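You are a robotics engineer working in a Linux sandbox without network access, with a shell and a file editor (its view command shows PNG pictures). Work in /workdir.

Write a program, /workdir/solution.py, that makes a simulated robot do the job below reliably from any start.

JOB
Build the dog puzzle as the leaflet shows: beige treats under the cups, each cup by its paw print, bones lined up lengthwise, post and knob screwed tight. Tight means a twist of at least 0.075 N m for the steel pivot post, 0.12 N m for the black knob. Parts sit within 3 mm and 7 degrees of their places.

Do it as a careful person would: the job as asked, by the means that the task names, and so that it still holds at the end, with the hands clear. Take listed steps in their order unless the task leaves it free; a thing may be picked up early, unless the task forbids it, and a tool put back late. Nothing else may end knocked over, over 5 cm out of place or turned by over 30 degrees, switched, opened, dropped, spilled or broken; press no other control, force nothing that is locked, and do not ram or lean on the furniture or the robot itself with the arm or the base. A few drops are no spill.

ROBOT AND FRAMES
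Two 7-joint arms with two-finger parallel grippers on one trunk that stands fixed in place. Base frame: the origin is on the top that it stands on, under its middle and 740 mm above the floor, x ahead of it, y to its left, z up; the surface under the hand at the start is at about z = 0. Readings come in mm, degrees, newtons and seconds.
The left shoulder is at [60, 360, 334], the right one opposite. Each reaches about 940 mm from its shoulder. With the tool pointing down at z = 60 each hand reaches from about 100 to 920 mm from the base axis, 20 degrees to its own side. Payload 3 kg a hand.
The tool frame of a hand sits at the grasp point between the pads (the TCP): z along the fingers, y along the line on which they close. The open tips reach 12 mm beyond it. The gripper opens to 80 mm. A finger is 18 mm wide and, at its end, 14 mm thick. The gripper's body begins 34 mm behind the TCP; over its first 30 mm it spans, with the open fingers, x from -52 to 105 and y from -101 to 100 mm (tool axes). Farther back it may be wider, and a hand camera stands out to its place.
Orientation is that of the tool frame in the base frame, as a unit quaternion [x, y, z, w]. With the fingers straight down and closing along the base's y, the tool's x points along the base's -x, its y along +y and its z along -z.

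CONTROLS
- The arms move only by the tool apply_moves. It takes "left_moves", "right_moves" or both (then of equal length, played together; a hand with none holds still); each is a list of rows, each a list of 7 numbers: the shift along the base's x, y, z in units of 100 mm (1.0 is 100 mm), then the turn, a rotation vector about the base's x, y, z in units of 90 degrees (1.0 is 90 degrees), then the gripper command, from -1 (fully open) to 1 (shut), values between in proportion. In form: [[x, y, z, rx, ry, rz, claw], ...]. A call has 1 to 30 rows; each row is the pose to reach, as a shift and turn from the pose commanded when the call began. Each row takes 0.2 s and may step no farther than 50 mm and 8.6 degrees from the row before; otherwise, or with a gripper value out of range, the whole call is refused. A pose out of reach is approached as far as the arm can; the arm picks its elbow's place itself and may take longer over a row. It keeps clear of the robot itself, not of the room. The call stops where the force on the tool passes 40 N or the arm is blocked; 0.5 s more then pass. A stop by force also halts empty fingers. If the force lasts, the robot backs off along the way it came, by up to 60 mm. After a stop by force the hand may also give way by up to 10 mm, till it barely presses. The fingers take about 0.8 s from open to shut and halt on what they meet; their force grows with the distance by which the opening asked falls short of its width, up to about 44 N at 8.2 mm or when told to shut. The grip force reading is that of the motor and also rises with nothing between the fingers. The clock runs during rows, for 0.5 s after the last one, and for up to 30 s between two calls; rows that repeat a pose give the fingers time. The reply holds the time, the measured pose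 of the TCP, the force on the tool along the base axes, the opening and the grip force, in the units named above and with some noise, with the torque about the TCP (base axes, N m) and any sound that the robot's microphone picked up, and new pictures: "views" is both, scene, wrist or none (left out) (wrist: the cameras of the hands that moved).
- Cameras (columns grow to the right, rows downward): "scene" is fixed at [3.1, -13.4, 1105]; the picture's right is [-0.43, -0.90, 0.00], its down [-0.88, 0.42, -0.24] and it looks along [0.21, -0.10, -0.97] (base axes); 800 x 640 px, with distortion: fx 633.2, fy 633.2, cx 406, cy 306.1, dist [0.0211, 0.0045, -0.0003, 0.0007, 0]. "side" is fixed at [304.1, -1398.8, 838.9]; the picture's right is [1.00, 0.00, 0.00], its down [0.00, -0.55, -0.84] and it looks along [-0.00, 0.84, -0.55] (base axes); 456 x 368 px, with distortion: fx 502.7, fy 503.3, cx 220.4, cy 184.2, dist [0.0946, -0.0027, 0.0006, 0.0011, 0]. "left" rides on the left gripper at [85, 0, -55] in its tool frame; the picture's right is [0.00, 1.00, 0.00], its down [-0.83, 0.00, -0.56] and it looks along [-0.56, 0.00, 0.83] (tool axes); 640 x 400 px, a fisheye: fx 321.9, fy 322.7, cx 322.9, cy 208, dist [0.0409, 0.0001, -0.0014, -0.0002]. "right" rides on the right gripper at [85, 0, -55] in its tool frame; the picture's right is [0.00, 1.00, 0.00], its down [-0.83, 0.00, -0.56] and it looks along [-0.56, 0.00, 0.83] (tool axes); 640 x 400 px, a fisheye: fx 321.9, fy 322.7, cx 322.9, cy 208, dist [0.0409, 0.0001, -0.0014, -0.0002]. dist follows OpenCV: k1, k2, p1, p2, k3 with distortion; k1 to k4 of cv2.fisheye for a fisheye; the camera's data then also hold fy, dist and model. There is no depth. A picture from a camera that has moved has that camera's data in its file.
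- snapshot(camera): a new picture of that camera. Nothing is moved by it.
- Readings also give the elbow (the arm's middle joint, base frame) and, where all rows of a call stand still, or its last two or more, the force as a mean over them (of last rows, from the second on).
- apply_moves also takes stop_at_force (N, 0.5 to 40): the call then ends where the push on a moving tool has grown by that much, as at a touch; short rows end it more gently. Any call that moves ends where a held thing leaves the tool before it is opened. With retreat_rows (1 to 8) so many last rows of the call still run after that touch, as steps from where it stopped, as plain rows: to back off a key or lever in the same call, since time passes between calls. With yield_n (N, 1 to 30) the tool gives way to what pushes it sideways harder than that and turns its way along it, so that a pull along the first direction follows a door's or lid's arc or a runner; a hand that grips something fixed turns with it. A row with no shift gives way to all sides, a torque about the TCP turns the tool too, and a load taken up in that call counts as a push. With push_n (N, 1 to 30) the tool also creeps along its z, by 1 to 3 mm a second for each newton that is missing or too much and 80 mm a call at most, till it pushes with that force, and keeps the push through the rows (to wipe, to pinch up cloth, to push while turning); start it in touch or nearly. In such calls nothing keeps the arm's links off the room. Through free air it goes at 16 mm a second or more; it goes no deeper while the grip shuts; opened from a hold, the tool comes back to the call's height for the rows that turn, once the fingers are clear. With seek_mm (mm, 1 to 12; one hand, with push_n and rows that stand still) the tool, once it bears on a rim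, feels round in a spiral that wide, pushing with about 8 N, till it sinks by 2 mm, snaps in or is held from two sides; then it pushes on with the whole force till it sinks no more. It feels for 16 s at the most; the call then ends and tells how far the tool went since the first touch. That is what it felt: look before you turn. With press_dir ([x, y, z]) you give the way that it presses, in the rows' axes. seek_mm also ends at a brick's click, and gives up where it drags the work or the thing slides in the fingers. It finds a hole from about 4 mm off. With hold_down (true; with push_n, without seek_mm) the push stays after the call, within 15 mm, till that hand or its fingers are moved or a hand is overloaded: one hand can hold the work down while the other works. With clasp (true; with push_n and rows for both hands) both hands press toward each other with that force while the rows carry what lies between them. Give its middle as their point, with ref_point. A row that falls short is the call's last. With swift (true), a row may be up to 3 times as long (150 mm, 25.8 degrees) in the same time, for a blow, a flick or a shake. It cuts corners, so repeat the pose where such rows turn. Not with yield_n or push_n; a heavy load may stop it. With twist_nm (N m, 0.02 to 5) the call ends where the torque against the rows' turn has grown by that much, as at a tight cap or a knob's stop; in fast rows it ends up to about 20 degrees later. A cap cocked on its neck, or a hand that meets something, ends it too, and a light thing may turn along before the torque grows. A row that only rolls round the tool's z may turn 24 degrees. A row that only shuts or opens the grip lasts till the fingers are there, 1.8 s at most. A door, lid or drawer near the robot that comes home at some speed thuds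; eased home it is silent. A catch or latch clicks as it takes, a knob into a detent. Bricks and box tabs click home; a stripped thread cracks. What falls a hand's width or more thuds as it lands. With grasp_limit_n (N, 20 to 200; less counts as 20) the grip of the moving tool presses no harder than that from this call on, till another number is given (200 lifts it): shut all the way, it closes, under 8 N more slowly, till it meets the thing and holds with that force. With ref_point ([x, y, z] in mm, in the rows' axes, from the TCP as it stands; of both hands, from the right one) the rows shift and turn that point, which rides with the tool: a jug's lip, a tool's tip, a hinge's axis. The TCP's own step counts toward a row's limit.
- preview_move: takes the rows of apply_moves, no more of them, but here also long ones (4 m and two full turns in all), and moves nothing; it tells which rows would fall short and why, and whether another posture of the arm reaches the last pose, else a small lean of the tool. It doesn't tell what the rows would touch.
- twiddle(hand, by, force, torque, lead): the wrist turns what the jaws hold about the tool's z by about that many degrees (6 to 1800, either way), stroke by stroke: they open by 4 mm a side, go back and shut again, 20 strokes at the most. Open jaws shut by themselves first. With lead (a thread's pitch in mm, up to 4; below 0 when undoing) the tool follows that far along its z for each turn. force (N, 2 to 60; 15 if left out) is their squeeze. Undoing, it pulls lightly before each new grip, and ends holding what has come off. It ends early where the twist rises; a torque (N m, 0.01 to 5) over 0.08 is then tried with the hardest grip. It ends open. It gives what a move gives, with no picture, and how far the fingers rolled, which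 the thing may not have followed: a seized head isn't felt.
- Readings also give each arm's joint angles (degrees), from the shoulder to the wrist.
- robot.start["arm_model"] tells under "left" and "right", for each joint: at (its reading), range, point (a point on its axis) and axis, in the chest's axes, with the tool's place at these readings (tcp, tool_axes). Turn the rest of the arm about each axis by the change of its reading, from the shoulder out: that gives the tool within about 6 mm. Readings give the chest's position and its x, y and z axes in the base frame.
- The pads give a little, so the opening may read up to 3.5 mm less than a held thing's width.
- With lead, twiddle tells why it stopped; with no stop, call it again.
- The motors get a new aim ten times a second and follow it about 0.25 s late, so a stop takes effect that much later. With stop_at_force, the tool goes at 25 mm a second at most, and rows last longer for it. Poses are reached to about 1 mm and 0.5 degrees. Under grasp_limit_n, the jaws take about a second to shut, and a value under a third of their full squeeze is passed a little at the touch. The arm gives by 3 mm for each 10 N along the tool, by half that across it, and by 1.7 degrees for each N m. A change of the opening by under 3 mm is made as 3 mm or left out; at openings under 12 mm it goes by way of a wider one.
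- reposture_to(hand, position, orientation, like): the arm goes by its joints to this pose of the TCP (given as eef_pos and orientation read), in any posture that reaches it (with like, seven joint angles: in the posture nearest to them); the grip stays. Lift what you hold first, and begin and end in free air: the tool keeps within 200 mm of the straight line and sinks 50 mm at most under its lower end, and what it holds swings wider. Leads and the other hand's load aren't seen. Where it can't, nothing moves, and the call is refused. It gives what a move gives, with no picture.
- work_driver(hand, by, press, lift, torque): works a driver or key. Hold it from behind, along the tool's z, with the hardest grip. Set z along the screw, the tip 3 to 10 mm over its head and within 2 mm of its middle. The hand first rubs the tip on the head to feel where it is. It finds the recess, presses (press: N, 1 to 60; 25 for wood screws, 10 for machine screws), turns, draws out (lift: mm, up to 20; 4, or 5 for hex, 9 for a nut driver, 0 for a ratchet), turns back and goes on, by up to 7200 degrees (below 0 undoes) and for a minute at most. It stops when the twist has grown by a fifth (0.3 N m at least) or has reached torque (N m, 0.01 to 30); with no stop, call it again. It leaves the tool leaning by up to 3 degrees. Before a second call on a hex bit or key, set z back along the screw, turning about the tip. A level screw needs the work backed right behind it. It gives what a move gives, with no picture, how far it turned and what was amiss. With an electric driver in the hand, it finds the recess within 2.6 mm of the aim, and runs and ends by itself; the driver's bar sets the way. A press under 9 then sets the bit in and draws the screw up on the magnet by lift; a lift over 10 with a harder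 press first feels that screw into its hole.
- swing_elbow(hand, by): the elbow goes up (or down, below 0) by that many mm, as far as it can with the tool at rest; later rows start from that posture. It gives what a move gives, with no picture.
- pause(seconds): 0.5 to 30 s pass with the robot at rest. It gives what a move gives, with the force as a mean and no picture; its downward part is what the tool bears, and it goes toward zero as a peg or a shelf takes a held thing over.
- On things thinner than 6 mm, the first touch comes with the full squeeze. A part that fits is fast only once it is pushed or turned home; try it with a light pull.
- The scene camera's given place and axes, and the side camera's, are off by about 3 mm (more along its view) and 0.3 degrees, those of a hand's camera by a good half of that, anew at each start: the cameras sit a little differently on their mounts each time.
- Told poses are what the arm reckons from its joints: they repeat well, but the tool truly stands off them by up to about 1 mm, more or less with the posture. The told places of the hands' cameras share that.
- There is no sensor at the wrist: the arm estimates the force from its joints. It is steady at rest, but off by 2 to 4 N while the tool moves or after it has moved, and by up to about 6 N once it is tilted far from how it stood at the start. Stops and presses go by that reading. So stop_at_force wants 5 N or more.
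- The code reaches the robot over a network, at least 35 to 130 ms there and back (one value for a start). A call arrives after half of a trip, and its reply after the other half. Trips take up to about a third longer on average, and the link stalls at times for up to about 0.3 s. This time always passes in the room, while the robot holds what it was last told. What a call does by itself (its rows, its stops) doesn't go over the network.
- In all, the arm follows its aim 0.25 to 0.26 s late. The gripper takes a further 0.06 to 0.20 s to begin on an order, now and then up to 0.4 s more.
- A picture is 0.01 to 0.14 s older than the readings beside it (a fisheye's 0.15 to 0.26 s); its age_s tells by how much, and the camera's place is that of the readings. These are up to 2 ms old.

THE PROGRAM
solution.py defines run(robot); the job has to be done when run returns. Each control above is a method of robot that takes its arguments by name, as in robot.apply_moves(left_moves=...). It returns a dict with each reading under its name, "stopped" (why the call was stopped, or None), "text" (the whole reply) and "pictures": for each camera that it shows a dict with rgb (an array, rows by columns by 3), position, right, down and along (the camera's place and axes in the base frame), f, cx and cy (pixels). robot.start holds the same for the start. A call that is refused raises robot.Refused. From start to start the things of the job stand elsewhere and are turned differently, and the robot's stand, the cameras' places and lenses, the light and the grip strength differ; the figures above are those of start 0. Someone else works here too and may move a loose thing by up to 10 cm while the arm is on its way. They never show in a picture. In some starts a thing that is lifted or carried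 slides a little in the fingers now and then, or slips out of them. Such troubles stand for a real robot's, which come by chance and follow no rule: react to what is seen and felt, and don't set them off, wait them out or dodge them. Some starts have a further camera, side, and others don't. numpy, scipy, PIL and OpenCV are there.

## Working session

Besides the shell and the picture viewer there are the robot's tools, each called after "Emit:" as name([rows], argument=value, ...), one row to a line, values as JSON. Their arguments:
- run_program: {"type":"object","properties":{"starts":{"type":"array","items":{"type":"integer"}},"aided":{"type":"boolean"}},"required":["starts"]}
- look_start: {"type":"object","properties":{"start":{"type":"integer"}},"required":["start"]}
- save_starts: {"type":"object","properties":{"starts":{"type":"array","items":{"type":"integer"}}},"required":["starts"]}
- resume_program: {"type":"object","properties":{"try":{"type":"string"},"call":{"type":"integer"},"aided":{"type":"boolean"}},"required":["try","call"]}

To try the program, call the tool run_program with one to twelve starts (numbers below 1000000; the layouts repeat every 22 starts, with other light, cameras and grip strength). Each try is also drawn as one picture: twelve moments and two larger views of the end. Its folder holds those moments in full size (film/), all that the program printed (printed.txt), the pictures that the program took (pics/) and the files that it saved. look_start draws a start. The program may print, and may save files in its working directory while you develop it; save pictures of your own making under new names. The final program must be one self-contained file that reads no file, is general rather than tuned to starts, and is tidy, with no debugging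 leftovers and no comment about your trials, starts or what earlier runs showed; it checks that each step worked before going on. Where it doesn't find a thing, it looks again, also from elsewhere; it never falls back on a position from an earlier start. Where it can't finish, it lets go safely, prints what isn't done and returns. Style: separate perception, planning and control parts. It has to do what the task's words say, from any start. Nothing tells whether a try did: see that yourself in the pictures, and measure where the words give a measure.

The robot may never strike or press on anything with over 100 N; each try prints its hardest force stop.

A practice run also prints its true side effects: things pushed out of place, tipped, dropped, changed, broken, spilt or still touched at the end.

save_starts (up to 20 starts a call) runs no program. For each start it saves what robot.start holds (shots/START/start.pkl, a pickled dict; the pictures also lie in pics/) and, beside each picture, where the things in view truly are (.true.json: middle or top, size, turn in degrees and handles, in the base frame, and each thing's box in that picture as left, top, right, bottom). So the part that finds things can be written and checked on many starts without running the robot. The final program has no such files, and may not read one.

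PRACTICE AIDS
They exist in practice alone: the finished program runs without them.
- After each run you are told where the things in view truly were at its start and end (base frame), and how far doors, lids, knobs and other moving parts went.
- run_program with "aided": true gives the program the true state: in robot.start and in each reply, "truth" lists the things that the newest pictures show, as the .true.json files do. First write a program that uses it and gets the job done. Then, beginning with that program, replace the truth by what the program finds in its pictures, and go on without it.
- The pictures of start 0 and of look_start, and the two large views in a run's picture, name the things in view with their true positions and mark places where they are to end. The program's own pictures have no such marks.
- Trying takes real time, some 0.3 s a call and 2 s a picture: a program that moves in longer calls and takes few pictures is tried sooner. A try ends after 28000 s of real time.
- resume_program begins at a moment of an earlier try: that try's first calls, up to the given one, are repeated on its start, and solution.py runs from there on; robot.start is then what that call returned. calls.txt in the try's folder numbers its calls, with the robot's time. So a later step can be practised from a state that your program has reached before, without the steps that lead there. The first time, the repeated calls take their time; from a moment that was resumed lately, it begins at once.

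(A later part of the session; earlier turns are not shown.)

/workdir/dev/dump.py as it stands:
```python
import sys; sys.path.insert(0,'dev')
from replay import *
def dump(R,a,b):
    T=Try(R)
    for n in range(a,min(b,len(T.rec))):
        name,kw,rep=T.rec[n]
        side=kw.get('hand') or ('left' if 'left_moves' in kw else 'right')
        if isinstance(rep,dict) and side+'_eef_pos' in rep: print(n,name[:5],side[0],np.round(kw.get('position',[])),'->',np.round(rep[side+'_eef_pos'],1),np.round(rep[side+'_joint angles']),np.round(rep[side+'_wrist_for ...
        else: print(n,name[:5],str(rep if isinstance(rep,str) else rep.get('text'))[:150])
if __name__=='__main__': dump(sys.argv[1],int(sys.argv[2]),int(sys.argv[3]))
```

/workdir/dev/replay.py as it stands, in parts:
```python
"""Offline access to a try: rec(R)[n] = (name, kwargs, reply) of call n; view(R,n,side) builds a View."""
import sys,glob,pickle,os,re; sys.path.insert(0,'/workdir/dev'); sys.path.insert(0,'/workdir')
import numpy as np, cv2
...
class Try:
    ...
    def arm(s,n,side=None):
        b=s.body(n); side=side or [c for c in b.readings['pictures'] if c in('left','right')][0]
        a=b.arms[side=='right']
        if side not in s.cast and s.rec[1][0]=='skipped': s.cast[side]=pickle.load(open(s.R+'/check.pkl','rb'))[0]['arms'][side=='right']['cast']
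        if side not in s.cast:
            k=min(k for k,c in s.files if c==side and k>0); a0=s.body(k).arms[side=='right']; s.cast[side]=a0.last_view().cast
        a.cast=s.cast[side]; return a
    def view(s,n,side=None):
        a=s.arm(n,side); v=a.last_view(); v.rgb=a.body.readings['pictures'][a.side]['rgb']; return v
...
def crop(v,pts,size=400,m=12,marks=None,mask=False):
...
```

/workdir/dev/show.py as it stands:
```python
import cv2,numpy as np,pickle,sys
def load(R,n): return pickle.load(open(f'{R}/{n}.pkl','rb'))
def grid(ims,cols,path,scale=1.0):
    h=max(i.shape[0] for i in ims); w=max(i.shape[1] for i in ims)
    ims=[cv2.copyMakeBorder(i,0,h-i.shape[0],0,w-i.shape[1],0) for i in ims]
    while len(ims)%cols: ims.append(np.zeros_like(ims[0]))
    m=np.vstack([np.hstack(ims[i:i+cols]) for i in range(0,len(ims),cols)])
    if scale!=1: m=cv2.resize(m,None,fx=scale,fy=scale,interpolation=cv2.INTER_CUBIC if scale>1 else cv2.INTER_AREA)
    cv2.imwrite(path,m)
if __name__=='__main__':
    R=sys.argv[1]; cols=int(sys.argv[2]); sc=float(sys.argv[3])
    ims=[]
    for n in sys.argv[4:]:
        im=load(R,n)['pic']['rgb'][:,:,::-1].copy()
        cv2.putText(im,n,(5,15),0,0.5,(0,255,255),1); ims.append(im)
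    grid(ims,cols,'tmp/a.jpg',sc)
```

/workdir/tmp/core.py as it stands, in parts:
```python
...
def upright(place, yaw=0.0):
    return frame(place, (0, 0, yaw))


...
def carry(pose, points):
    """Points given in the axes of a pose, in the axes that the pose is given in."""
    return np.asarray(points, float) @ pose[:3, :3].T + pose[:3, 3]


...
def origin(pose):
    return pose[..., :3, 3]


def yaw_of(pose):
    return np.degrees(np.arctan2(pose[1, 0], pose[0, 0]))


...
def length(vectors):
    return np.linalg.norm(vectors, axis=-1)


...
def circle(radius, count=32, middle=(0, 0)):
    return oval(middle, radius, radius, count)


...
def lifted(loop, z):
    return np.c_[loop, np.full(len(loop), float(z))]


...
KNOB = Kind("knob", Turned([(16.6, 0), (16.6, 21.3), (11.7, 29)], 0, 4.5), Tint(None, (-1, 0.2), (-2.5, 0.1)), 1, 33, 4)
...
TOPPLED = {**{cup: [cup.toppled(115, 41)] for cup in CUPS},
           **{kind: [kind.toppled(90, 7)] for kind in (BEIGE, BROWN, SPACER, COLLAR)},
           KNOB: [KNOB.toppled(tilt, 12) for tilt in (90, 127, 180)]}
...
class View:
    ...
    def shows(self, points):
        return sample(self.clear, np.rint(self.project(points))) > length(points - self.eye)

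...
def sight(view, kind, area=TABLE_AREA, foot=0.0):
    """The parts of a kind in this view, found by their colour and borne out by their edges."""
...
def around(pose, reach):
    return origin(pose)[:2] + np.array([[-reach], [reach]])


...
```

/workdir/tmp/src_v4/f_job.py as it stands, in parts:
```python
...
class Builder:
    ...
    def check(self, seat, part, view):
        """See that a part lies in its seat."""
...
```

Emit:
run_program(starts=[1000,1001,1002,1003,1004,1005,1006,1007,1008,1009,1010,1011])

```text
start 1000: the program ran to its end; ended at 852 s after 331 calls; force stops 0; side effects: none; picture: runs/054_start1000/film.png
truly, at the start (base frame, mm): puzzle board middle [305.0, -10.0, 15.0], turned -90.0 degrees; beige dog treat middle [201.0, 206.0, 8.0], turned -42.0 degrees; red hiding cup middle [332.0, 444.0, 26.0], turned -38.0 degrees; beige dog treat middle [215.0, 321.0, 8.0], turned 99.0 degrees; blue hiding cup middle [88.0, 210.0, 26.0], turned 8.0 degrees; beige dog treat middle [325.0, 244.0, 8.0], turned -16.0 degrees; yellow hiding cup middle [588.0, 141.0, 26.0], turned -73.0 degrees; beige dog treat middle [302.0, 360.0, 8.0], turned -121.0 degrees; green hiding cup middle [402.0, 318.0, 26.0], turned -161.0 degrees; orange treat bone middle [192.0, -226.0, 11.0], turned -175.0 degrees; brown dog treat middle [403.0, 208.0, 8.0], turned 80.0 degrees; brown dog treat middle [330.0, 292.0, 8.0], turned 160.0 degrees; teal treat bone middle [281.0, -347.0, 11.0], turned 166.0 degrees; brown dog treat middle [501.0, 189.0, 8.0], turned 121.0 degrees; brown dog treat middle [576.0, 216.0, 8.0], turned 162.0 degrees; white cover bone middle [440.0, -314.0, 8.0], turned -106.0 degrees
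truly, at the end (base frame, mm): puzzle board middle [304.0, -10.0, 15.0], turned -90.0 degrees; red hiding cup middle [262.0, 111.0, 49.0], turned -7.0 degrees; blue hiding cup middle [347.0, 111.0, 49.0], turned -7.0 degrees; beige dog treat middle [262.0, 113.0, 22.0], turned -16.0 degrees; yellow hiding cup middle [263.0, -133.0, 49.0], turned -88.0 degrees; beige dog treat middle [346.0, 112.0, 22.0], turned -91.0 degrees; green hiding cup middle [346.0, -133.0, 49.0], turned 170.0 degrees; orange treat bone middle [305.0, -11.0, 56.0], turned -90.0 degrees; brown dog treat middle [304.0, 40.0, 57.0], turned 95.0 degrees; brown dog treat middle [305.0, 41.0, 78.0], turned 131.0 degrees; teal treat bone middle [305.0, -10.0, 77.0], turned 91.0 degrees; brown dog treat middle [305.0, -60.0, 56.0], turned -164.0 degrees; brown dog treat middle [305.0, -61.0, 77.0], turned 148.0 degrees; white cover bone middle [305.0, -10.0, 95.0], turned -90.0 degrees; grey spacer middle [305.0, -10.0, 38.0], turned -96.0 degrees; brass collar middle [304.0, -10.0, 110.0], turned -17.0 degrees

start 1001: the program ran to its end; ended at 981 s after 399 calls; force stops 0; side effects: none; picture: runs/054_start1001/film.png
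truly, at the start (base frame, mm): puzzle board middle [298.0, -208.0, 15.0], turned -91.0 degrees; beige dog treat middle [131.0, -45.0, 8.0], turned 70.0 degrees; red hiding cup middle [331.0, 187.0, 26.0], turned 28.0 degrees; beige dog treat middle [43.0, 71.0, 8.0], turned 13.0 degrees; blue hiding cup middle [222.0, 123.0, 26.0], turned 39.0 degrees; beige dog treat middle [169.0, 9.0, 8.0], turned -104.0 degrees; yellow hiding cup middle [438.0, -132.0, 26.0], turned -46.0 degrees; beige dog treat middle [222.0, 7.0, 8.0], turned -148.0 degrees; green hiding cup middle [519.0, 124.0, 26.0], turned -27.0 degrees; orange treat bone middle [189.0, -471.0, 11.0], turned 33.0 degrees; brown dog treat middle [432.0, -61.0, 8.0], turned -31.0 degrees; brown dog treat middle [475.0, 38.0, 8.0], turned 127.0 degrees; teal treat bone middle [314.0, -533.0, 11.0], turned -95.0 degrees; brown dog treat middle [327.0, 52.0, 8.0], turned -77.0 degrees; brown dog treat middle [366.0, 108.0, 8.0], turned -92.0 degrees; white cover bone middle [441.0, -531.0, 8.0], turned -77.0 degrees
truly, at the end (base frame, mm): puzzle board middle [298.0, -208.0, 15.0], turned -91.0 degrees; beige dog treat middle [255.0, -330.0, 22.0], turned 8.0 degrees; red hiding cup middle [258.0, -86.0, 49.0], turned 56.0 degrees; blue hiding cup middle [342.0, -88.0, 49.0], turned -5.0 degrees; beige dog treat middle [342.0, -85.0, 22.0], turned -58.0 degrees; yellow hiding cup middle [255.0, -330.0, 49.0], turned -77.0 degrees; beige dog treat middle [257.0, -86.0, 22.0], turned -133.0 degrees; green hiding cup middle [339.0, -331.0, 49.0], turned -10.0 degrees; orange treat bone middle [299.0, -208.0, 56.0], turned -90.0 degrees; brown dog treat middle [300.0, -157.0, 56.0], turned -74.0 degrees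; brown dog treat middle [298.0, -157.0, 77.0], turned 115.0 degrees; teal treat bone middle [298.0, -208.0, 77.0], turned 91.0 degrees; brown dog treat middle [299.0, -259.0, 57.0], turned -33.0 degrees; brown dog treat middle [300.0, -258.0, 78.0], turned -76.0 degrees; white cover bone middle [297.0, -209.0, 95.0], turned -91.0 degrees; grey spacer middle [297.0, -209.0, 38.0], turned -172.0 degrees
the part slipped out of the fingers
the right arm has no clear way

start 1002: the program ran to its end; ended at 967 s after 376 calls; force stops 0; side effects: none; picture: runs/054_start1002/film.png
truly, at the start (base frame, mm): puzzle board middle [305.0, 190.0, 15.0], turned -90.0 degrees; beige dog treat middle [177.0, 327.0, 8.0], turned -55.0 degrees; red hiding cup middle [348.0, 604.0, 26.0], turned 112.0 degrees; beige dog treat middle [195.0, 508.0, 8.0], turned -141.0 degrees; blue hiding cup middle [231.0, 593.0, 26.0], turned 146.0 degrees; beige dog treat middle [282.0, 460.0, 8.0], turned -82.0 degrees; yellow hiding cup middle [472.0, 282.0, 26.0], turned -12.0 degrees; beige dog treat middle [224.0, 425.0, 8.0], turned -110.0 degrees; green hiding cup middle [473.0, 597.0, 26.0], turned -95.0 degrees; orange treat bone middle [157.0, -70.0, 11.0], turned -21.0 degrees; brown dog treat middle [416.0, 398.0, 8.0], turned 157.0 degrees; brown dog treat middle [344.0, 521.0, 8.0], turned 135.0 degrees; teal treat bone middle [288.0, -92.0, 11.0], turned -90.0 degrees; brown dog treat middle [581.0, 287.0, 8.0], turned 101.0 degrees; brown dog treat middle [473.0, 397.0, 8.0], turned -77.0 degrees; white cover bone middle [455.0, -164.0, 8.0], turned 81.0 degrees
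truly, at the end (base frame, mm): puzzle board middle [305.0, 190.0, 15.0], turned -90.0 degrees; beige dog treat middle [347.0, 68.0, 22.0], turned -64.0 degrees; red hiding cup middle [263.0, 312.0, 49.0], turned 111.0 degrees; beige dog treat middle [347.0, 312.0, 22.0], turned -125.0 degrees; blue hiding cup middle [347.0, 312.0, 49.0], turned 101.0 degrees; beige dog treat middle [263.0, 312.0, 22.0], turned 54.0 degrees; yellow hiding cup middle [263.0, 69.0, 49.0], turned -88.0 degrees; beige dog treat middle [263.0, 68.0, 22.0], turned -49.0 degrees; green hiding cup middle [347.0, 68.0, 49.0], turned 115.0 degrees; orange treat bone middle [306.0, 190.0, 55.0], turned -90.0 degrees; brown dog treat middle [307.0, 241.0, 57.0], turned -173.0 degrees; brown dog treat middle [306.0, 139.0, 77.0], turned 44.0 degrees; teal treat bone middle [306.0, 190.0, 76.0], turned -90.0 degrees; brown dog treat middle [306.0, 241.0, 78.0], turned 56.0 degrees; brown dog treat middle [306.0, 139.0, 56.0], turned -169.0 degrees; white cover bone middle [305.0, 191.0, 94.0], turned 90.0 degrees

start 1003: the program ran to its end; ended at 893 s after 348 calls; force stops 0; side effects: none; picture: runs/054_start1003/film.png
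truly, at the start (base frame, mm): puzzle board middle [322.0, -186.0, 15.0], turned -93.0 degrees; beige dog treat middle [141.0, -50.0, 8.0], turned 20.0 degrees; red hiding cup middle [286.0, 228.0, 26.0], turned 21.0 degrees; beige dog treat middle [135.0, 15.0, 8.0], turned 130.0 degrees; blue hiding cup middle [166.0, 183.0, 26.0], turned 71.0 degrees; beige dog treat middle [299.0, 31.0, 8.0], turned -111.0 degrees; yellow hiding cup middle [566.0, -92.0, 26.0], turned 136.0 degrees; beige dog treat middle [228.0, 27.0, 8.0], turned -43.0 degrees; green hiding cup middle [444.0, 173.0, 26.0], turned 94.0 degrees; orange treat bone middle [199.0, -496.0, 11.0], turned -44.0 degrees; brown dog treat middle [402.0, 43.0, 8.0], turned -117.0 degrees; brown dog treat middle [356.0, 117.0, 8.0], turned -29.0 degrees; teal treat bone middle [326.0, -488.0, 11.0], turned -96.0 degrees; brown dog treat middle [564.0, 12.0, 8.0], turned 146.0 degrees; brown dog treat middle [469.0, 86.0, 8.0], turned -1.0 degrees; white cover bone middle [428.0, -506.0, 8.0], turned 101.0 degrees
truly, at the end (base frame, mm): puzzle board middle [322.0, -187.0, 15.0], turned -94.0 degrees; beige dog treat middle [273.0, -306.0, 22.0], turned 32.0 degrees; red hiding cup middle [288.0, -62.0, 49.0], turned 47.0 degrees; beige dog treat middle [357.0, -311.0, 22.0], turned 110.0 degrees; blue hiding cup middle [371.0, -67.0, 49.0], turned 8.0 degrees; beige dog treat middle [288.0, -62.0, 22.0], turned -114.0 degrees; yellow hiding cup middle [273.0, -307.0, 49.0], turned 133.0 degrees; beige dog treat middle [373.0, -66.0, 22.0], turned -61.0 degrees; green hiding cup middle [357.0, -311.0, 49.0], turned 120.0 degrees; orange treat bone middle [323.0, -186.0, 56.0], turned 87.0 degrees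; brown dog treat middle [326.0, -136.0, 56.0], turned -121.0 degrees; brown dog treat middle [326.0, -135.0, 77.0], turned -92.0 degrees; teal treat bone middle [323.0, -186.0, 77.0], turned 87.0 degrees; brown dog treat middle [320.0, -236.0, 57.0], turned 99.0 degrees; brown dog treat middle [320.0, -236.0, 78.0], turned -34.0 degrees; white cover bone middle [323.0, -187.0, 95.0], turned -94.0 degrees

start 1004: the program ran to its end; ended at 953 s after 390 calls; force stops 0; side effects: none; picture: runs/054_start1004/film.png
truly, at the start (base frame, mm): puzzle board middle [321.0, -222.0, 15.0], turned -87.0 degrees; beige dog treat middle [128.0, -30.0, 8.0], turned 141.0 degrees; red hiding cup middle [386.0, 220.0, 26.0], turned 109.0 degrees; beige dog treat middle [201.0, 8.0, 8.0], turned -27.0 degrees; blue hiding cup middle [163.0, 113.0, 26.0], turned 33.0 degrees; beige dog treat middle [169.0, -85.0, 8.0], turned -173.0 degrees; yellow hiding cup middle [498.0, -168.0, 26.0], turned 177.0 degrees; beige dog treat middle [260.0, 4.0, 8.0], turned 14.0 degrees; green hiding cup middle [504.0, 37.0, 26.0], turned 149.0 degrees; orange treat bone middle [151.0, -487.0, 11.0], turned 130.0 degrees; brown dog treat middle [471.0, -101.0, 8.0], turned -86.0 degrees; brown dog treat middle [398.0, 12.0, 8.0], turned 78.0 degrees; teal treat bone middle [298.0, -499.0, 11.0], turned -118.0 degrees; brown dog treat middle [570.0, -153.0, 8.0], turned 37.0 degrees; brown dog treat middle [492.0, 144.0, 8.0], turned -13.0 degrees; white cover bone middle [463.0, -462.0, 8.0], turned -5.0 degrees
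truly, at the end (base frame, mm): puzzle board middle [321.0, -222.0, 15.0], turned -87.0 degrees; red hiding cup middle [271.0, -102.0, 49.0], turned 82.0 degrees; beige dog treat middle [370.0, -341.0, 22.0], turned -53.0 degrees; blue hiding cup middle [356.0, -99.0, 49.0], turned 29.0 degrees; beige dog treat middle [272.0, -102.0, 22.0], turned -152.0 degrees; yellow hiding cup middle [286.0, -347.0, 49.0], turned 135.0 degrees; beige dog treat middle [355.0, -98.0, 22.0], turned 3.0 degrees; green hiding cup middle [370.0, -342.0, 49.0], turned 167.0 degrees; orange treat bone middle [321.0, -222.0, 56.0], turned 93.0 degrees; brown dog treat middle [317.0, -173.0, 56.0], turned -128.0 degrees; brown dog treat middle [317.0, -172.0, 77.0], turned 51.0 degrees; teal treat bone middle [321.0, -222.0, 77.0], turned 93.0 degrees; brown dog treat middle [323.0, -271.0, 57.0], turned 100.0 degrees; brown dog treat middle [323.0, -272.0, 78.0], turned -100.0 degrees; white cover bone middle [321.0, -222.0, 95.0], turned 93.0 degrees; grey spacer middle [322.0, -223.0, 38.0], turned -56.0 degrees
the part slipped out of the fingers
the right hand was held up on its way down

start 1005: the program ran to its end; ended at 931 s after 377 calls; force stops 0; side effects: none; picture: runs/054_start1005/film.png
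truly, at the start (base frame, mm): puzzle board middle [324.0, -132.0, 15.0], turned -88.0 degrees; beige dog treat middle [215.0, 103.0, 8.0], turned -142.0 degrees; red hiding cup middle [287.0, 329.0, 26.0], turned -4.0 degrees; beige dog treat middle [141.0, 83.0, 8.0], turned 154.0 degrees; blue hiding cup middle [99.0, 170.0, 26.0], turned -82.0 degrees; beige dog treat middle [283.0, 93.0, 8.0], turned -12.0 degrees; yellow hiding cup middle [516.0, 22.0, 26.0], turned 86.0 degrees; beige dog treat middle [201.0, 185.0, 8.0], turned -96.0 degrees; green hiding cup middle [392.0, 311.0, 26.0], turned -26.0 degrees; orange treat bone middle [207.0, -499.0, 11.0], turned -97.0 degrees; brown dog treat middle [458.0, 43.0, 8.0], turned 157.0 degrees; brown dog treat middle [253.0, 213.0, 8.0], turned -84.0 degrees; teal treat bone middle [311.0, -410.0, 11.0], turned -100.0 degrees; brown dog treat middle [435.0, 119.0, 8.0], turned -92.0 degrees; brown dog treat middle [437.0, 166.0, 8.0], turned -123.0 degrees; white cover bone middle [433.0, -399.0, 8.0], turned -80.0 degrees
truly, at the end (base frame, mm): puzzle board middle [320.0, -134.0, 15.0], turned -87.0 degrees; beige dog treat middle [356.0, -10.0, 22.0], turned -179.0 degrees; red hiding cup middle [272.0, -15.0, 49.0], turned -49.0 degrees; beige dog treat middle [284.0, -258.0, 22.0], turned -143.0 degrees; blue hiding cup middle [356.0, -9.0, 49.0], turned -109.0 degrees; beige dog treat middle [273.0, -13.0, 22.0], turned -9.0 degrees; yellow hiding cup middle [284.0, -258.0, 49.0], turned 43.0 degrees; beige dog treat middle [369.0, -252.0, 22.0], turned -126.0 degrees; green hiding cup middle [369.0, -253.0, 49.0], turned -143.0 degrees; orange treat bone middle [320.0, -133.0, 56.0], turned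 -87.0 degrees; brown dog treat middle [318.0, -84.0, 56.0], turned 140.0 degrees; brown dog treat middle [324.0, -185.0, 78.0], turned -155.0 degrees; teal treat bone middle [320.0, -134.0, 77.0], turned -87.0 degrees; brown dog treat middle [324.0, -183.0, 57.0], turned -104.0 degrees; brown dog treat middle [317.0, -84.0, 77.0], turned -149.0 degrees; white cover bone middle [320.0, -133.0, 95.0], turned 93.0 degrees
the yellow cup isn't between the fingers

start 1006: the program ran to its end; ended at 977 s after 377 calls; force stops 0; side effects: none; picture: runs/054_start1006/film.png
truly, at the start (base frame, mm): puzzle board middle [264.0, -210.0, 15.0], turned 73.0 degrees; beige dog treat middle [173.0, 53.0, 8.0], turned 105.0 degrees; red hiding cup middle [294.0, 252.0, 26.0], turned 28.0 degrees; beige dog treat middle [140.0, 101.0, 8.0], turned 69.0 degrees; blue hiding cup middle [87.0, 175.0, 26.0], turned 76.0 degrees; beige dog treat middle [231.0, 4.0, 8.0], turned 82.0 degrees; yellow hiding cup middle [454.0, -152.0, 26.0], turned 105.0 degrees; beige dog treat middle [250.0, 94.0, 8.0], turned -45.0 degrees; green hiding cup middle [416.0, 285.0, 26.0], turned 81.0 degrees; orange treat bone middle [122.0, -500.0, 11.0], turned -118.0 degrees; brown dog treat middle [321.0, 15.0, 8.0], turned -96.0 degrees; brown dog treat middle [344.0, 81.0, 8.0], turned -111.0 degrees; teal treat bone middle [281.0, -491.0, 11.0], turned -100.0 degrees; brown dog treat middle [473.0, 30.0, 8.0], turned -113.0 degrees; brown dog treat middle [462.0, 110.0, 8.0], turned 137.0 degrees; white cover bone middle [386.0, -560.0, 8.0], turned -88.0 degrees
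truly, at the end (base frame, mm): puzzle board middle [261.0, -209.0, 15.0], turned 72.0 degrees; beige dog treat middle [183.0, -313.0, 22.0], turned 106.0 degrees; red hiding cup middle [265.0, -338.0, 49.0], turned 86.0 degrees; beige dog treat middle [259.0, -79.0, 22.0], turned 111.0 degrees; blue hiding cup middle [184.0, -312.0, 49.0], turned 167.0 degrees; beige dog treat middle [267.0, -338.0, 22.0], turned 110.0 degrees; yellow hiding cup middle [338.0, -106.0, 49.0], turned 117.0 degrees; beige dog treat middle [338.0, -106.0, 22.0], turned -63.0 degrees; green hiding cup middle [259.0, -80.0, 49.0], turned 18.0 degrees; orange treat bone middle [261.0, -208.0, 56.0], turned 72.0 degrees; brown dog treat middle [245.0, -256.0, 56.0], turned -114.0 degrees; brown dog treat middle [276.0, -161.0, 57.0], turned 171.0 degrees; teal treat bone middle [261.0, -209.0, 77.0], turned 72.0 degrees; brown dog treat middle [247.0, -257.0, 77.0], turned -132.0 degrees; brown dog treat middle [277.0, -160.0, 78.0], turned 74.0 degrees; white cover bone middle [261.0, -209.0, 95.0], turned 72.0 degrees

start 1007: the program ran to its end; ended at 895 s after 362 calls; force stops 0; side effects: none; picture: runs/054_start1007/film.png
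truly, at the start (base frame, mm): puzzle board middle [294.0, -219.0, 15.0], turned -96.0 degrees; beige dog treat middle [135.0, -3.0, 8.0], turned -83.0 degrees; red hiding cup middle [337.0, 265.0, 26.0], turned 0.0 degrees; beige dog treat middle [124.0, 43.0, 8.0], turned -115.0 degrees; blue hiding cup middle [239.0, 144.0, 26.0], turned 99.0 degrees; beige dog treat middle [401.0, 17.0, 8.0], turned -55.0 degrees; yellow hiding cup middle [506.0, -229.0, 26.0], turned -27.0 degrees; beige dog treat middle [349.0, -16.0, 8.0], turned -59.0 degrees; green hiding cup middle [564.0, 131.0, 26.0], turned 156.0 degrees; orange treat bone middle [197.0, -493.0, 11.0], turned -68.0 degrees; brown dog treat middle [228.0, 2.0, 8.0], turned -14.0 degrees; brown dog treat middle [479.0, 46.0, 8.0], turned -179.0 degrees; teal treat bone middle [324.0, -584.0, 11.0], turned 114.0 degrees; brown dog treat middle [632.0, -23.0, 8.0], turned -93.0 degrees; brown dog treat middle [543.0, 47.0, 8.0], turned 106.0 degrees; white cover bone middle [431.0, -511.0, 8.0], turned -95.0 degrees
truly, at the end (base frame, mm): puzzle board middle [293.0, -217.0, 15.0], turned -96.0 degrees; beige dog treat middle [239.0, -334.0, 22.0], turned 31.0 degrees; red hiding cup middle [263.0, -92.0, 49.0], turned -75.0 degrees; beige dog treat middle [322.0, -343.0, 22.0], turned -30.0 degrees; blue hiding cup middle [346.0, -100.0, 49.0], turned 93.0 degrees; beige dog treat middle [347.0, -100.0, 22.0], turned -62.0 degrees; yellow hiding cup middle [240.0, -335.0, 49.0], turned -60.0 degrees; beige dog treat middle [263.0, -91.0, 22.0], turned -64.0 degrees; green hiding cup middle [323.0, -344.0, 49.0], turned 61.0 degrees; orange treat bone middle [293.0, -217.0, 56.0], turned 85.0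 degrees; brown dog treat middle [298.0, -167.0, 57.0], turned -51.0 degrees; brown dog treat middle [288.0, -266.0, 56.0], turned -124.0 degrees; teal treat bone middle [293.0, -218.0, 76.0], turned -96.0 degrees; brown dog treat middle [286.0, -268.0, 77.0], turned -99.0 degrees; brown dog treat middle [298.0, -166.0, 78.0], turned 39.0 degrees; white cover bone middle [292.0, -217.0, 94.0], turned 85.0 degrees
the yellow cup isn't between the fingers

start 1008: the program ran to its end; ended at 1396 s after 549 calls; force stops 0; side effects: none; picture: runs/054_start1008/film.png
truly, at the start (base frame, mm): puzzle board middle [277.0, 81.0, 15.0], turned -78.0 degrees; beige dog treat middle [121.0, 185.0, 8.0], turned 136.0 degrees; red hiding cup middle [379.0, 491.0, 26.0], turned -176.0 degrees; beige dog treat middle [200.0, 409.0, 8.0], turned 171.0 degrees; blue hiding cup middle [252.0, 494.0, 26.0], turned -157.0 degrees; beige dog treat middle [290.0, 333.0, 8.0], turned -123.0 degrees; yellow hiding cup middle [513.0, 252.0, 26.0], turned -83.0 degrees; beige dog treat middle [352.0, 302.0, 8.0], turned -102.0 degrees; green hiding cup middle [547.0, 463.0, 26.0], turned 83.0 degrees; orange treat bone middle [178.0, -170.0, 11.0], turned -25.0 degrees; brown dog treat middle [401.0, 291.0, 8.0], turned 164.0 degrees; brown dog treat middle [242.0, 362.0, 8.0], turned -78.0 degrees; teal treat bone middle [344.0, -198.0, 11.0], turned -87.0 degrees; brown dog treat middle [406.0, 420.0, 8.0], turned -30.0 degrees; brown dog treat middle [311.0, 385.0, 8.0], turned -96.0 degrees; white cover bone middle [424.0, -190.0, 8.0], turned -94.0 degrees
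truly, at the end (base frame, mm): puzzle board middle [277.0, 81.0, 15.0], turned -78.0 degrees; red hiding cup middle [211.0, 192.0, 49.0], turned 161.0 degrees; beige dog treat middle [343.0, -29.0, 22.0], turned -154.0 degrees; blue hiding cup middle [294.0, 209.0, 49.0], turned -176.0 degrees; beige dog treat middle [211.0, 192.0, 22.0], turned -156.0 degrees; yellow hiding cup middle [261.0, -46.0, 49.0], turned -177.0 degrees; beige dog treat middle [294.0, 209.0, 22.0], turned -121.0 degrees; green hiding cup middle [343.0, -29.0, 49.0], turned -40.0 degrees; orange treat bone middle [277.0, 81.0, 56.0], turned -78.0 degrees; brown dog treat middle [266.0, 131.0, 56.0], turned 129.0 degrees; brown dog treat middle [287.0, 32.0, 78.0], turned -94.0 degrees; teal treat bone middle [277.0, 82.0, 77.0], turned -78.0 degrees; brown dog treat middle [266.0, 131.0, 77.0], turned -166.0 degrees; brown dog treat middle [288.0, 32.0, 57.0], turned -8.0 degrees; white cover bone middle [277.0, 81.0, 95.0], turned -78.0 degrees; grey spacer middle [277.0, 82.0, 38.0], turned 108.0 degrees
the part slipped out of the fingers
the part slipped out of the fingers
the right arm was stopped: stopped (right hand): the held thing left the tool; the commanded pose is now the measured one
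no arm can take the knob where it lies
no arm can take the knob where it lies
no arm can take the knob where it lies
no arm can take the knob where it lies
no arm can take the knob where it lies
Not done: knob

start 1009: the program ran to its end; ended at 927 s after 370 calls; force stops 0; side effects: none; picture: runs/054_start1009/film.png
truly, at the start (base frame, mm): puzzle board middle [286.0, -190.0, 15.0], turned -95.0 degrees; beige dog treat middle [125.0, -104.0, 8.0], turned -68.0 degrees; red hiding cup middle [330.0, 240.0, 26.0], turned 13.0 degrees; beige dog treat middle [198.0, 89.0, 8.0], turned 87.0 degrees; blue hiding cup middle [167.0, 206.0, 26.0], turned -98.0 degrees; beige dog treat middle [266.0, 26.0, 8.0], turned -99.0 degrees; yellow hiding cup middle [490.0, -173.0, 26.0], turned -154.0 degrees; beige dog treat middle [249.0, 141.0, 8.0], turned 169.0 degrees; green hiding cup middle [555.0, 184.0, 26.0], turned 54.0 degrees; orange treat bone middle [200.0, -478.0, 11.0], turned -129.0 degrees; brown dog treat middle [408.0, 37.0, 8.0], turned -98.0 degrees; brown dog treat middle [395.0, 103.0, 8.0], turned -91.0 degrees; teal treat bone middle [309.0, -499.0, 11.0], turned -91.0 degrees; brown dog treat middle [600.0, -122.0, 8.0], turned -147.0 degrees; brown dog treat middle [490.0, 18.0, 8.0], turned 114.0 degrees; white cover bone middle [444.0, -571.0, 8.0], turned 59.0 degrees
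truly, at the end (base frame, mm): puzzle board middle [286.0, -189.0, 15.0], turned -95.0 degrees; beige dog treat middle [234.0, -306.0, 22.0], turned -58.0 degrees; red hiding cup middle [254.0, -64.0, 49.0], turned 68.0 degrees; beige dog treat middle [339.0, -69.0, 22.0], turned 66.0 degrees; blue hiding cup middle [337.0, -71.0, 49.0], turned -163.0 degrees; beige dog treat middle [255.0, -65.0, 22.0], turned -117.0 degrees; yellow hiding cup middle [234.0, -307.0, 49.0], turned 126.0 degrees; beige dog treat middle [317.0, -315.0, 22.0], turned -105.0 degrees; green hiding cup middle [317.0, -314.0, 49.0], turned 49.0 degrees; orange treat bone middle [286.0, -189.0, 56.0], turned -94.0 degrees; brown dog treat middle [290.0, -139.0, 56.0], turned 169.0 degrees; brown dog treat middle [290.0, -138.0, 77.0], turned -97.0 degrees; teal treat bone middle [285.0, -189.0, 77.0], turned 85.0 degrees; brown dog treat middle [281.0, -239.0, 78.0], turned 178.0 degrees; brown dog treat middle [282.0, -239.0, 57.0], turned -178.0 degrees; white cover bone middle [286.0, -189.0, 95.0], turned 85.0 degrees

start 1010: the program ran to its end; ended at 878 s after 360 calls; force stops 1, the hardest at 40 N; side effects: none; picture: runs/054_start1010/film.png
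truly, at the start (base frame, mm): puzzle board middle [323.0, -21.0, 15.0], turned -92.0 degrees; beige dog treat middle [202.0, 205.0, 8.0], turned -115.0 degrees; red hiding cup middle [460.0, 469.0, 26.0], turned 16.0 degrees; beige dog treat middle [114.0, 224.0, 8.0], turned -20.0 degrees; blue hiding cup middle [348.0, 353.0, 26.0], turned 153.0 degrees; beige dog treat middle [282.0, 220.0, 8.0], turned -72.0 degrees; yellow hiding cup middle [458.0, 149.0, 26.0], turned -77.0 degrees; beige dog treat middle [178.0, 298.0, 8.0], turned -95.0 degrees; green hiding cup middle [566.0, 267.0, 26.0], turned 1.0 degrees; orange treat bone middle [179.0, -256.0, 11.0], turned 164.0 degrees; brown dog treat middle [385.0, 174.0, 8.0], turned 78.0 degrees; brown dog treat middle [340.0, 254.0, 8.0], turned 90.0 degrees; teal treat bone middle [310.0, -305.0, 11.0], turned -83.0 degrees; brown dog treat middle [572.0, 195.0, 8.0], turned -35.0 degrees; brown dog treat middle [435.0, 290.0, 8.0], turned -65.0 degrees; white cover bone middle [412.0, -300.0, 8.0], turned -110.0 degrees
truly, at the end (base frame, mm): puzzle board middle [322.0, -22.0, 15.0], turned -93.0 degrees; beige dog treat middle [370.0, 98.0, 22.0], turned -149.0 degrees; red hiding cup middle [286.0, 102.0, 49.0], turned -62.0 degrees; blue hiding cup middle [370.0, 97.0, 49.0], turned -164.0 degrees; beige dog treat middle [286.0, 102.0, 22.0], turned -89.0 degrees; yellow hiding cup middle [275.0, -142.0, 49.0], turned -171.0 degrees; beige dog treat middle [358.0, -145.0, 22.0], turned -157.0 degrees; green hiding cup middle [358.0, -146.0, 49.0], turned -76.0 degrees; orange treat bone middle [322.0, -23.0, 56.0], turned -92.0 degrees; brown dog treat middle [324.0, 27.0, 56.0], turned -59.0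 degrees; brown dog treat middle [320.0, -73.0, 57.0], turned -167.0 degrees; teal treat bone middle [322.0, -22.0, 77.0], turned -93.0 degrees; brown dog treat middle [319.0, -73.0, 78.0], turned -83.0 degrees; brown dog treat middle [324.0, 30.0, 77.0], turned -97.0 degrees; white cover bone middle [322.0, -22.0, 95.0], turned -92.0 degrees; grey spacer middle [322.0, -23.0, 38.0], turned -166.0 degrees

start 1011: the program ran to its end; ended at 943 s after 375 calls; force stops 0; side effects: none; picture: runs/054_start1011/film.png
truly, at the start (base frame, mm): puzzle board middle [303.0, -211.0, 15.0], turned -100.0 degrees; beige dog treat middle [121.0, -50.0, 8.0], turned -70.0 degrees; red hiding cup middle [362.0, 225.0, 26.0], turned 112.0 degrees; beige dog treat middle [243.0, 52.0, 8.0], turned -114.0 degrees; blue hiding cup middle [278.0, 200.0, 26.0], turned 109.0 degrees; beige dog treat middle [370.0, -6.0, 8.0], turned -98.0 degrees; yellow hiding cup middle [568.0, -120.0, 26.0], turned -97.0 degrees; beige dog treat middle [222.0, 98.0, 8.0], turned -82.0 degrees; green hiding cup middle [554.0, 146.0, 26.0], turned -76.0 degrees; orange treat bone middle [132.0, -530.0, 11.0], turned 5.0 degrees; brown dog treat middle [439.0, 15.0, 8.0], turned -114.0 degrees; brown dog treat middle [315.0, 121.0, 8.0], turned 168.0 degrees; teal treat bone middle [276.0, -510.0, 11.0], turned -108.0 degrees; brown dog treat middle [567.0, 30.0, 8.0], turned -27.0 degrees; brown dog treat middle [424.0, 104.0, 8.0], turned 52.0 degrees; white cover bone middle [447.0, -526.0, 8.0], turned -1.0 degrees
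truly, at the end (base frame, mm): puzzle board middle [303.0, -211.0, 15.0], turned -100.0 degrees; beige dog treat middle [240.0, -325.0, 22.0], turned -79.0 degrees; red hiding cup middle [283.0, -83.0, 49.0], turned 28.0 degrees; beige dog treat middle [366.0, -97.0, 22.0], turned -155.0 degrees; blue hiding cup middle [365.0, -98.0, 49.0], turned 115.0 degrees; beige dog treat middle [282.0, -83.0, 22.0], turned -107.0 degrees; yellow hiding cup middle [241.0, -324.0, 49.0], turned -167.0 degrees; beige dog treat middle [323.0, -338.0, 22.0], turned 14.0 degrees; green hiding cup middle [323.0, -339.0, 49.0], turned -176.0 degrees; orange treat bone middle [303.0, -211.0, 56.0], turned 80.0 degrees; brown dog treat middle [311.0, -161.0, 56.0], turned 145.0 degrees; brown dog treat middle [295.0, -260.0, 57.0], turned 158.0 degrees; teal treat bone middle [303.0, -210.0, 77.0], turned 80.0 degrees; brown dog treat middle [294.0, -261.0, 78.0], turned -36.0 degrees; brown dog treat middle [312.0, -159.0, 77.0], turned -3.0 degrees; white cover bone middle [303.0, -211.0, 94.0], turned 80.0 degrees
```

```bash
cd /workdir && grep -n "STEP 18" -A60 runs/054_start1008/log.txt | grep -v "search" | cut -c1-230 | sed 's/Grip(width=//; s/pitch=//; s/offset=//; s/side=//' | head -40; echo; grep -n "SLIP" runs/054_start1008/log.txt | cut -c1-150; echo; grep -n "40 N\|stopped" runs/054_start1010/log.txt | cut -c1-250; grep -n -B6 -A4 "no clear way" runs/054_start1001/log.txt | cut -c1-200
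```

```text
203:#343 t708 STEP 18 knob
204-#343 t708 plan knob [499.1 -86.2 0.0] right 1.45 -15.00 33, 0, 0.0, 0.0, skew=0.0, tip=0.0) [31.9 19.6 0.0 133.7 -0.1 26.7 47.0] -3.26 direct
205-#345 t712 seen [498.7 -86.7 0.0] 0.71 0.60 False
206-#347 t717 bottom [498.6 -86.3 0.2] 0.86 0.95 [0.5 0.4 16.5]
207-#348 t718 grip 33.20 23.80
208-#351 t722 SLIP reposture_to right [369.6 42.9 171.5] from [498.8 -86.5 91.7] w 0.00
209-#351 t722 PRINT the right arm was stopped: stopped (right hand): the held thing left the tool; the commanded pose is now the measured one
210-#354 t726 PRINT no arm can take the knob where it lies
227-#394 t844 PRINT no arm can take the knob where it lies
244-#431 t982 PRINT no arm can take the knob where it lies
261-#470 t1136 PRINT no arm can take the knob where it lies

49:#95 t200 SLIP apply_moves left [378.9 490.1 78.2] from [379.4 490.2 48.1] w 0.00
181:#309 t650 SLIP apply_moves right [424.1 -190.5 90.4] from [423.5 -190.4 44.8] w 0.00
208:#351 t722 SLIP reposture_to right [369.6 42.9 171.5] from [498.8 -86.5 91.7] w 0.00

105:#187 t424    stopped: stopped in row 3 (left hand): the force on the tool passed its limit at 40 N (the readings are from after the stop); the commanded pose is now the measured one
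126-#212 t491 REFUSED reposture_to it found no way there; nothing moved
127-#212 t491 steer [53.0 -21.4 -25.5 8.7 -77.5 44.1 63.3] [-63.1 28.1 56.0 -25.7 106.2 -34.4 -122.8]
128-#214 t492 REFUSED reposture_to it found no way there; nothing moved
129-#214 t492 steer [52.2 -10.8 -25.3 9.1 -78.2 41.7 64.0] [-51.1 27.0 50.9 -25.9 94.2 -33.6 -109.6]
130-#216 t495 REFUSED reposture_to it found no way there; nothing moved
131-#216 t495 steer [49.8 2.7 -23.5 9.1 -74.8 47.3 60.3] [114.6 -7.5 -100.2 -27.7 80.1 -45.0 -101.1]
132:#216 t495 PRINT the right arm has no clear way
133-#220 t502 held [0.1 0.0 -0.2] [0.0 -0.1 0.1] 0.95 0.56 33.80
134-#222 t508 lower True -1.93 [0.0 -0.2 -1.9] [2.0 2.1 0.0]
135-#225 t512 plan orange bone [190.5 -471.6 0.0] right 241.37 9.76 Grip(width=34, pitch=-16, offset=0.0, side=0.0, skew=0.0, tip=0.0) [-63.6 13.1 46.0 161.1 144.3 -29.2 -172.6] -91.15 direct
136-#227 t516 seen [190.2 -471.5 0.0] 0.90 0.31 False
```

View /workdir/runs/054_start1008/film.png

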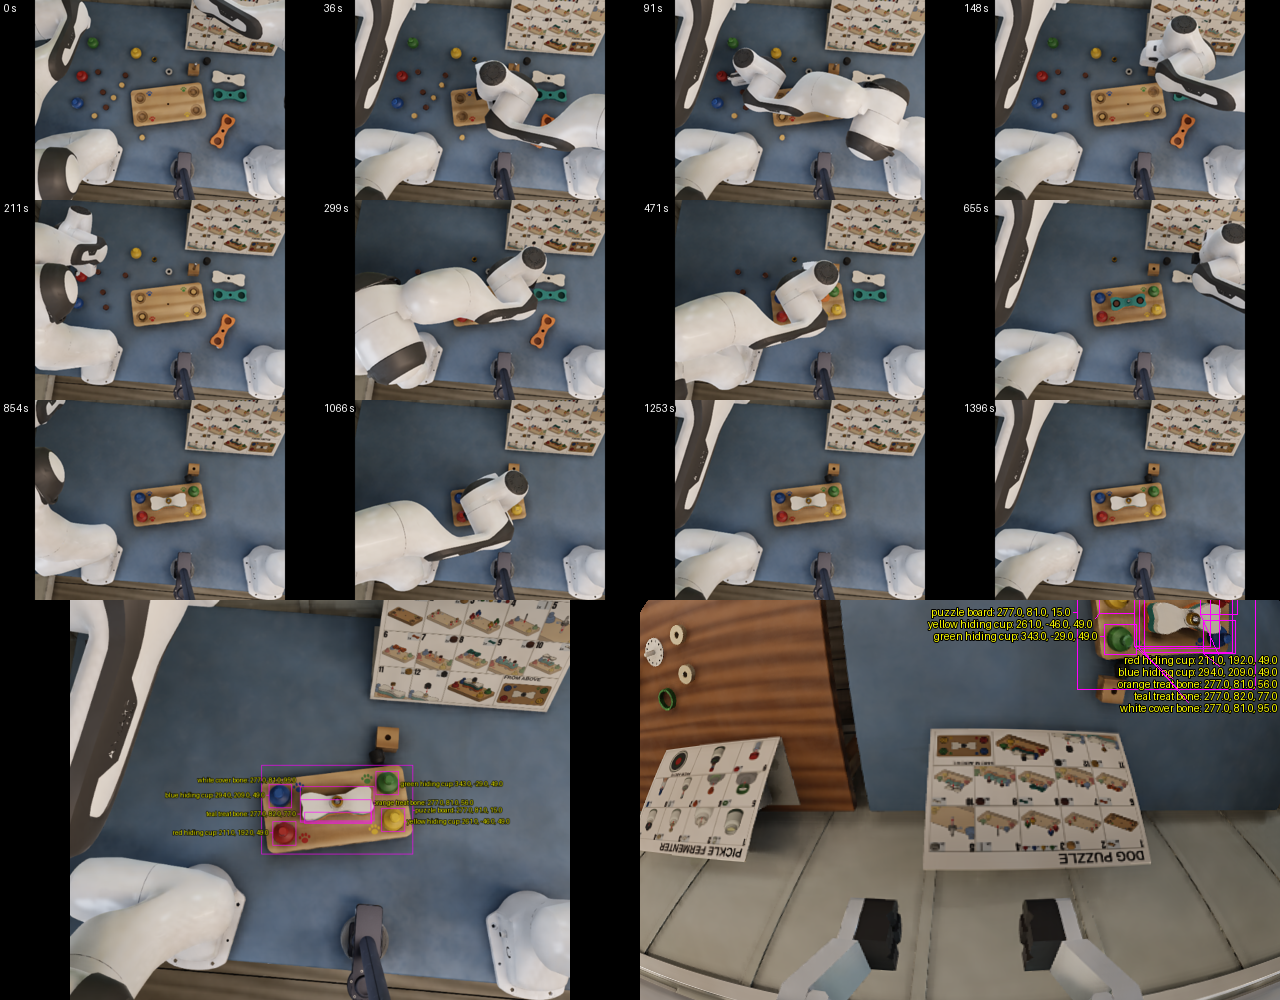

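```bash
cd /workdir && cat > /tmp/a.py <<'E'
import sys; sys.path.insert(0,'/workdir/dev')
from replay import *
T=Try('054_start1008')
c=[c for c in pickle.load(open(T.R+'/check.pkl','rb')) if c['step']==18][0]
print(c['world']['board'][1]['pose'][:3,3],[ (p[1]['kind'],p[1]['pose'][:2,3].round()) for p in c['world']['loose']])
ims=[]; P=upright((400,0,0))
for (n,s) in sorted(T.files):
    if 352<=n<=394 and s in('left','right'):
        v=T.view(n,s); pts=carry(P,lifted(circle(40,8),15))
        if v.shows(pts).mean()>.9 and length(v.eye-origin(P))<400:
            im=crop(v,pts,300,10); cv2.putText(im,f'{n}',(5,20),0,0.6,(0,0,255),2); ims.append(im)
            for k in (KNOB,*TOPPLED[KNOB]):
                for p in sight(v,k,around(P,60)): print(n,getattr(k.shape,'inner',np.eye(4))[2,2].round(2),origin(p.pose).round(),round(yaw_of(p.pose)),round(p.score,2))
grid(ims[:8],4,'/workdir/tmp/v.png')
E
python3 /tmp/a.py | head -30; python3 dev/dump.py 054_start1010 180 190 | cut -c1-170; sed -n 98,110p runs/054_start1010/log.txt | cut -c1-200
```

```text
[276.45  81.6    0.  ] [(('KIND', 2), array([ 603., -834.])), (('KIND', 12), array([736., 757.])), (('KIND', 12), array([499., -86.])), (('KIND', 3), array([449., -24.]))]
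354 1.0 [410.  -5.   0.] 0 0.35
354 1.0 [410.  -5.   0.] 0 0.31
354 0.0 [405.  -5.   0.] 18 0.59
354 0.0 [405.  -5.   0.] 16 0.56
354 -0.6 [406.  -4.   0.] 175 0.47
357 1.0 [410.  -5.   0.] 0 0.33
357 1.0 [410.  -5.   0.] 0 0.3
357 0.0 [405.  -5.   0.] 16 0.59
357 0.0 [404.  -5.   0.] 13 0.43
357 -0.6 [406.  -4.   0.] 173 0.47
359 1.0 [409.  -7.   0.] 0 0.33
359 1.0 [409.  -7.   0.] 0 0.33
359 0.0 [405.  -5.   0.] 15 0.61
359 -0.6 [404.  -4.   0.] 36 0.41
361 1.0 [409.  -8.   0.] 0 0.41
361 1.0 [408.  -7.   0.] 0 0.33
361 0.0 [404.  -5.   0.] 142 0.4
361 -0.6 [404.  -4.   0.] 36 0.38
363 1.0 [409.  -4.   0.] 0 0.33
363 0.0 [405.  -5.   0.] 17 0.63
363 -0.6 [407.  -5.   0.] 18 0.47
367 1.0 [403.  -5.   0.] 0 0.29
367 0.0 [403.  -4.   0.] 86 0.27
367 0.0 [401. -40.   0.] -102 0.25
367 -0.6 [405.   7.   0.] -87 0.32
367 -0.6 [400. -40.   0.] 73 0.31
180 apply l [] -> [557.6  94.1  90.3] [  26.   25.    2.  124.   -2.   31. -121.] [0. 1. 1.] 30.6 None 
181 repos l [323. -22. 220.] -> [323.  -22.7 219.7] [  50.   -4.    5.  142.    0.   42. -142.] [-0. -0. -0.] 30.6 None 
182 repos l [323. -22. 170.] -> [323.  -22.2 169.3] [  50.    2.    6.  144.   -0.   34. -141.] [0. 0. 1.] 30.6 None 
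183 apply l [] -> [322.8 -22.3 169.7] [  50.    2.    6.  144.   -0.   34. -141.] [0. 0. 1.] 30.6 None P
184 previ every row is in reach
185 apply l [] -> [323.4 -21.4 150.5] [  50.    4.    6.  145.   -2.   30. -141.] [-0.  0.  0.] 30.6 None 
186 apply l [] -> [323.5 -21.8 131.6] [  50.    7.    6.  145.   -2.   27. -140.] [-1.  0.  1.] 30.6 stopped in row 10 (left hand): 
187 apply l [] -> [322.8 -21.7  93.3] [  50.   13.    5.  145.   -4.   21. -138.] [-1. -1.  1.] 30.6 stopped in row 3 (left hand):  
188 apply l [] -> [322.9 -21.8  94.2] [  50.   13.    5.  145.   -4.   22. -138.] [-1. -1.  0.] 30.6 None 
189 apply l [] -> [322.9 -21.8  94.1] [  50.   13.    5.  145.   -4.   22. -138.] [-1. -1.  0.] 41.6 None 
#172 t398 plan spacer [559.8 93.9 0.0] left 0.91 -150.00 Grip(width=32, pitch=0, offset=0.0, side=0.0, skew=0.0, tip=0.0) [28.0 25.4 -0.0 123.7 0.0 30.9 -122.1] 162.75 direct
#175 t403 seen [558.4 93.8 0.0] 0.46 1.41 False
#177 t408 bottom [558.4 93.5 -0.1] 0.74 1.00 [-0.2 -0.0 15.3]
#178 t409 grip 30.60 27.30
#183 t415 held [-0.2 -0.7 -0.4] [0.1 0.9 0.0] 0.88 0.76 30.60
#183 t415 base board [-0.4 -0.1 0.2] -0.04 0.99 0.62
#186 t420 lower True 36.96 [0.4 -0.1 37.0] [-1.2 0.2 1.4]
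#187 t424    stopped: stopped in row 3 (left hand): the force on the tool passed its limit at 40 N (the readings are from after the stop); the commanded pose is now the measured one
#187 t424 seek [-0.3 -0.0 -1.3]
#188 t425 lower False -0.44 [-0.2 -0.1 -0.4] [-0.8 -1.0 0.4]
#191 t429 base board [0.2 0.1 0.2] 0.00 0.99 0.63
#191 t429 rest spacer [-1.0 0.3 -1.8] 0.00 0.62 1.00
#191 t429 STEP 10 orange bone
```

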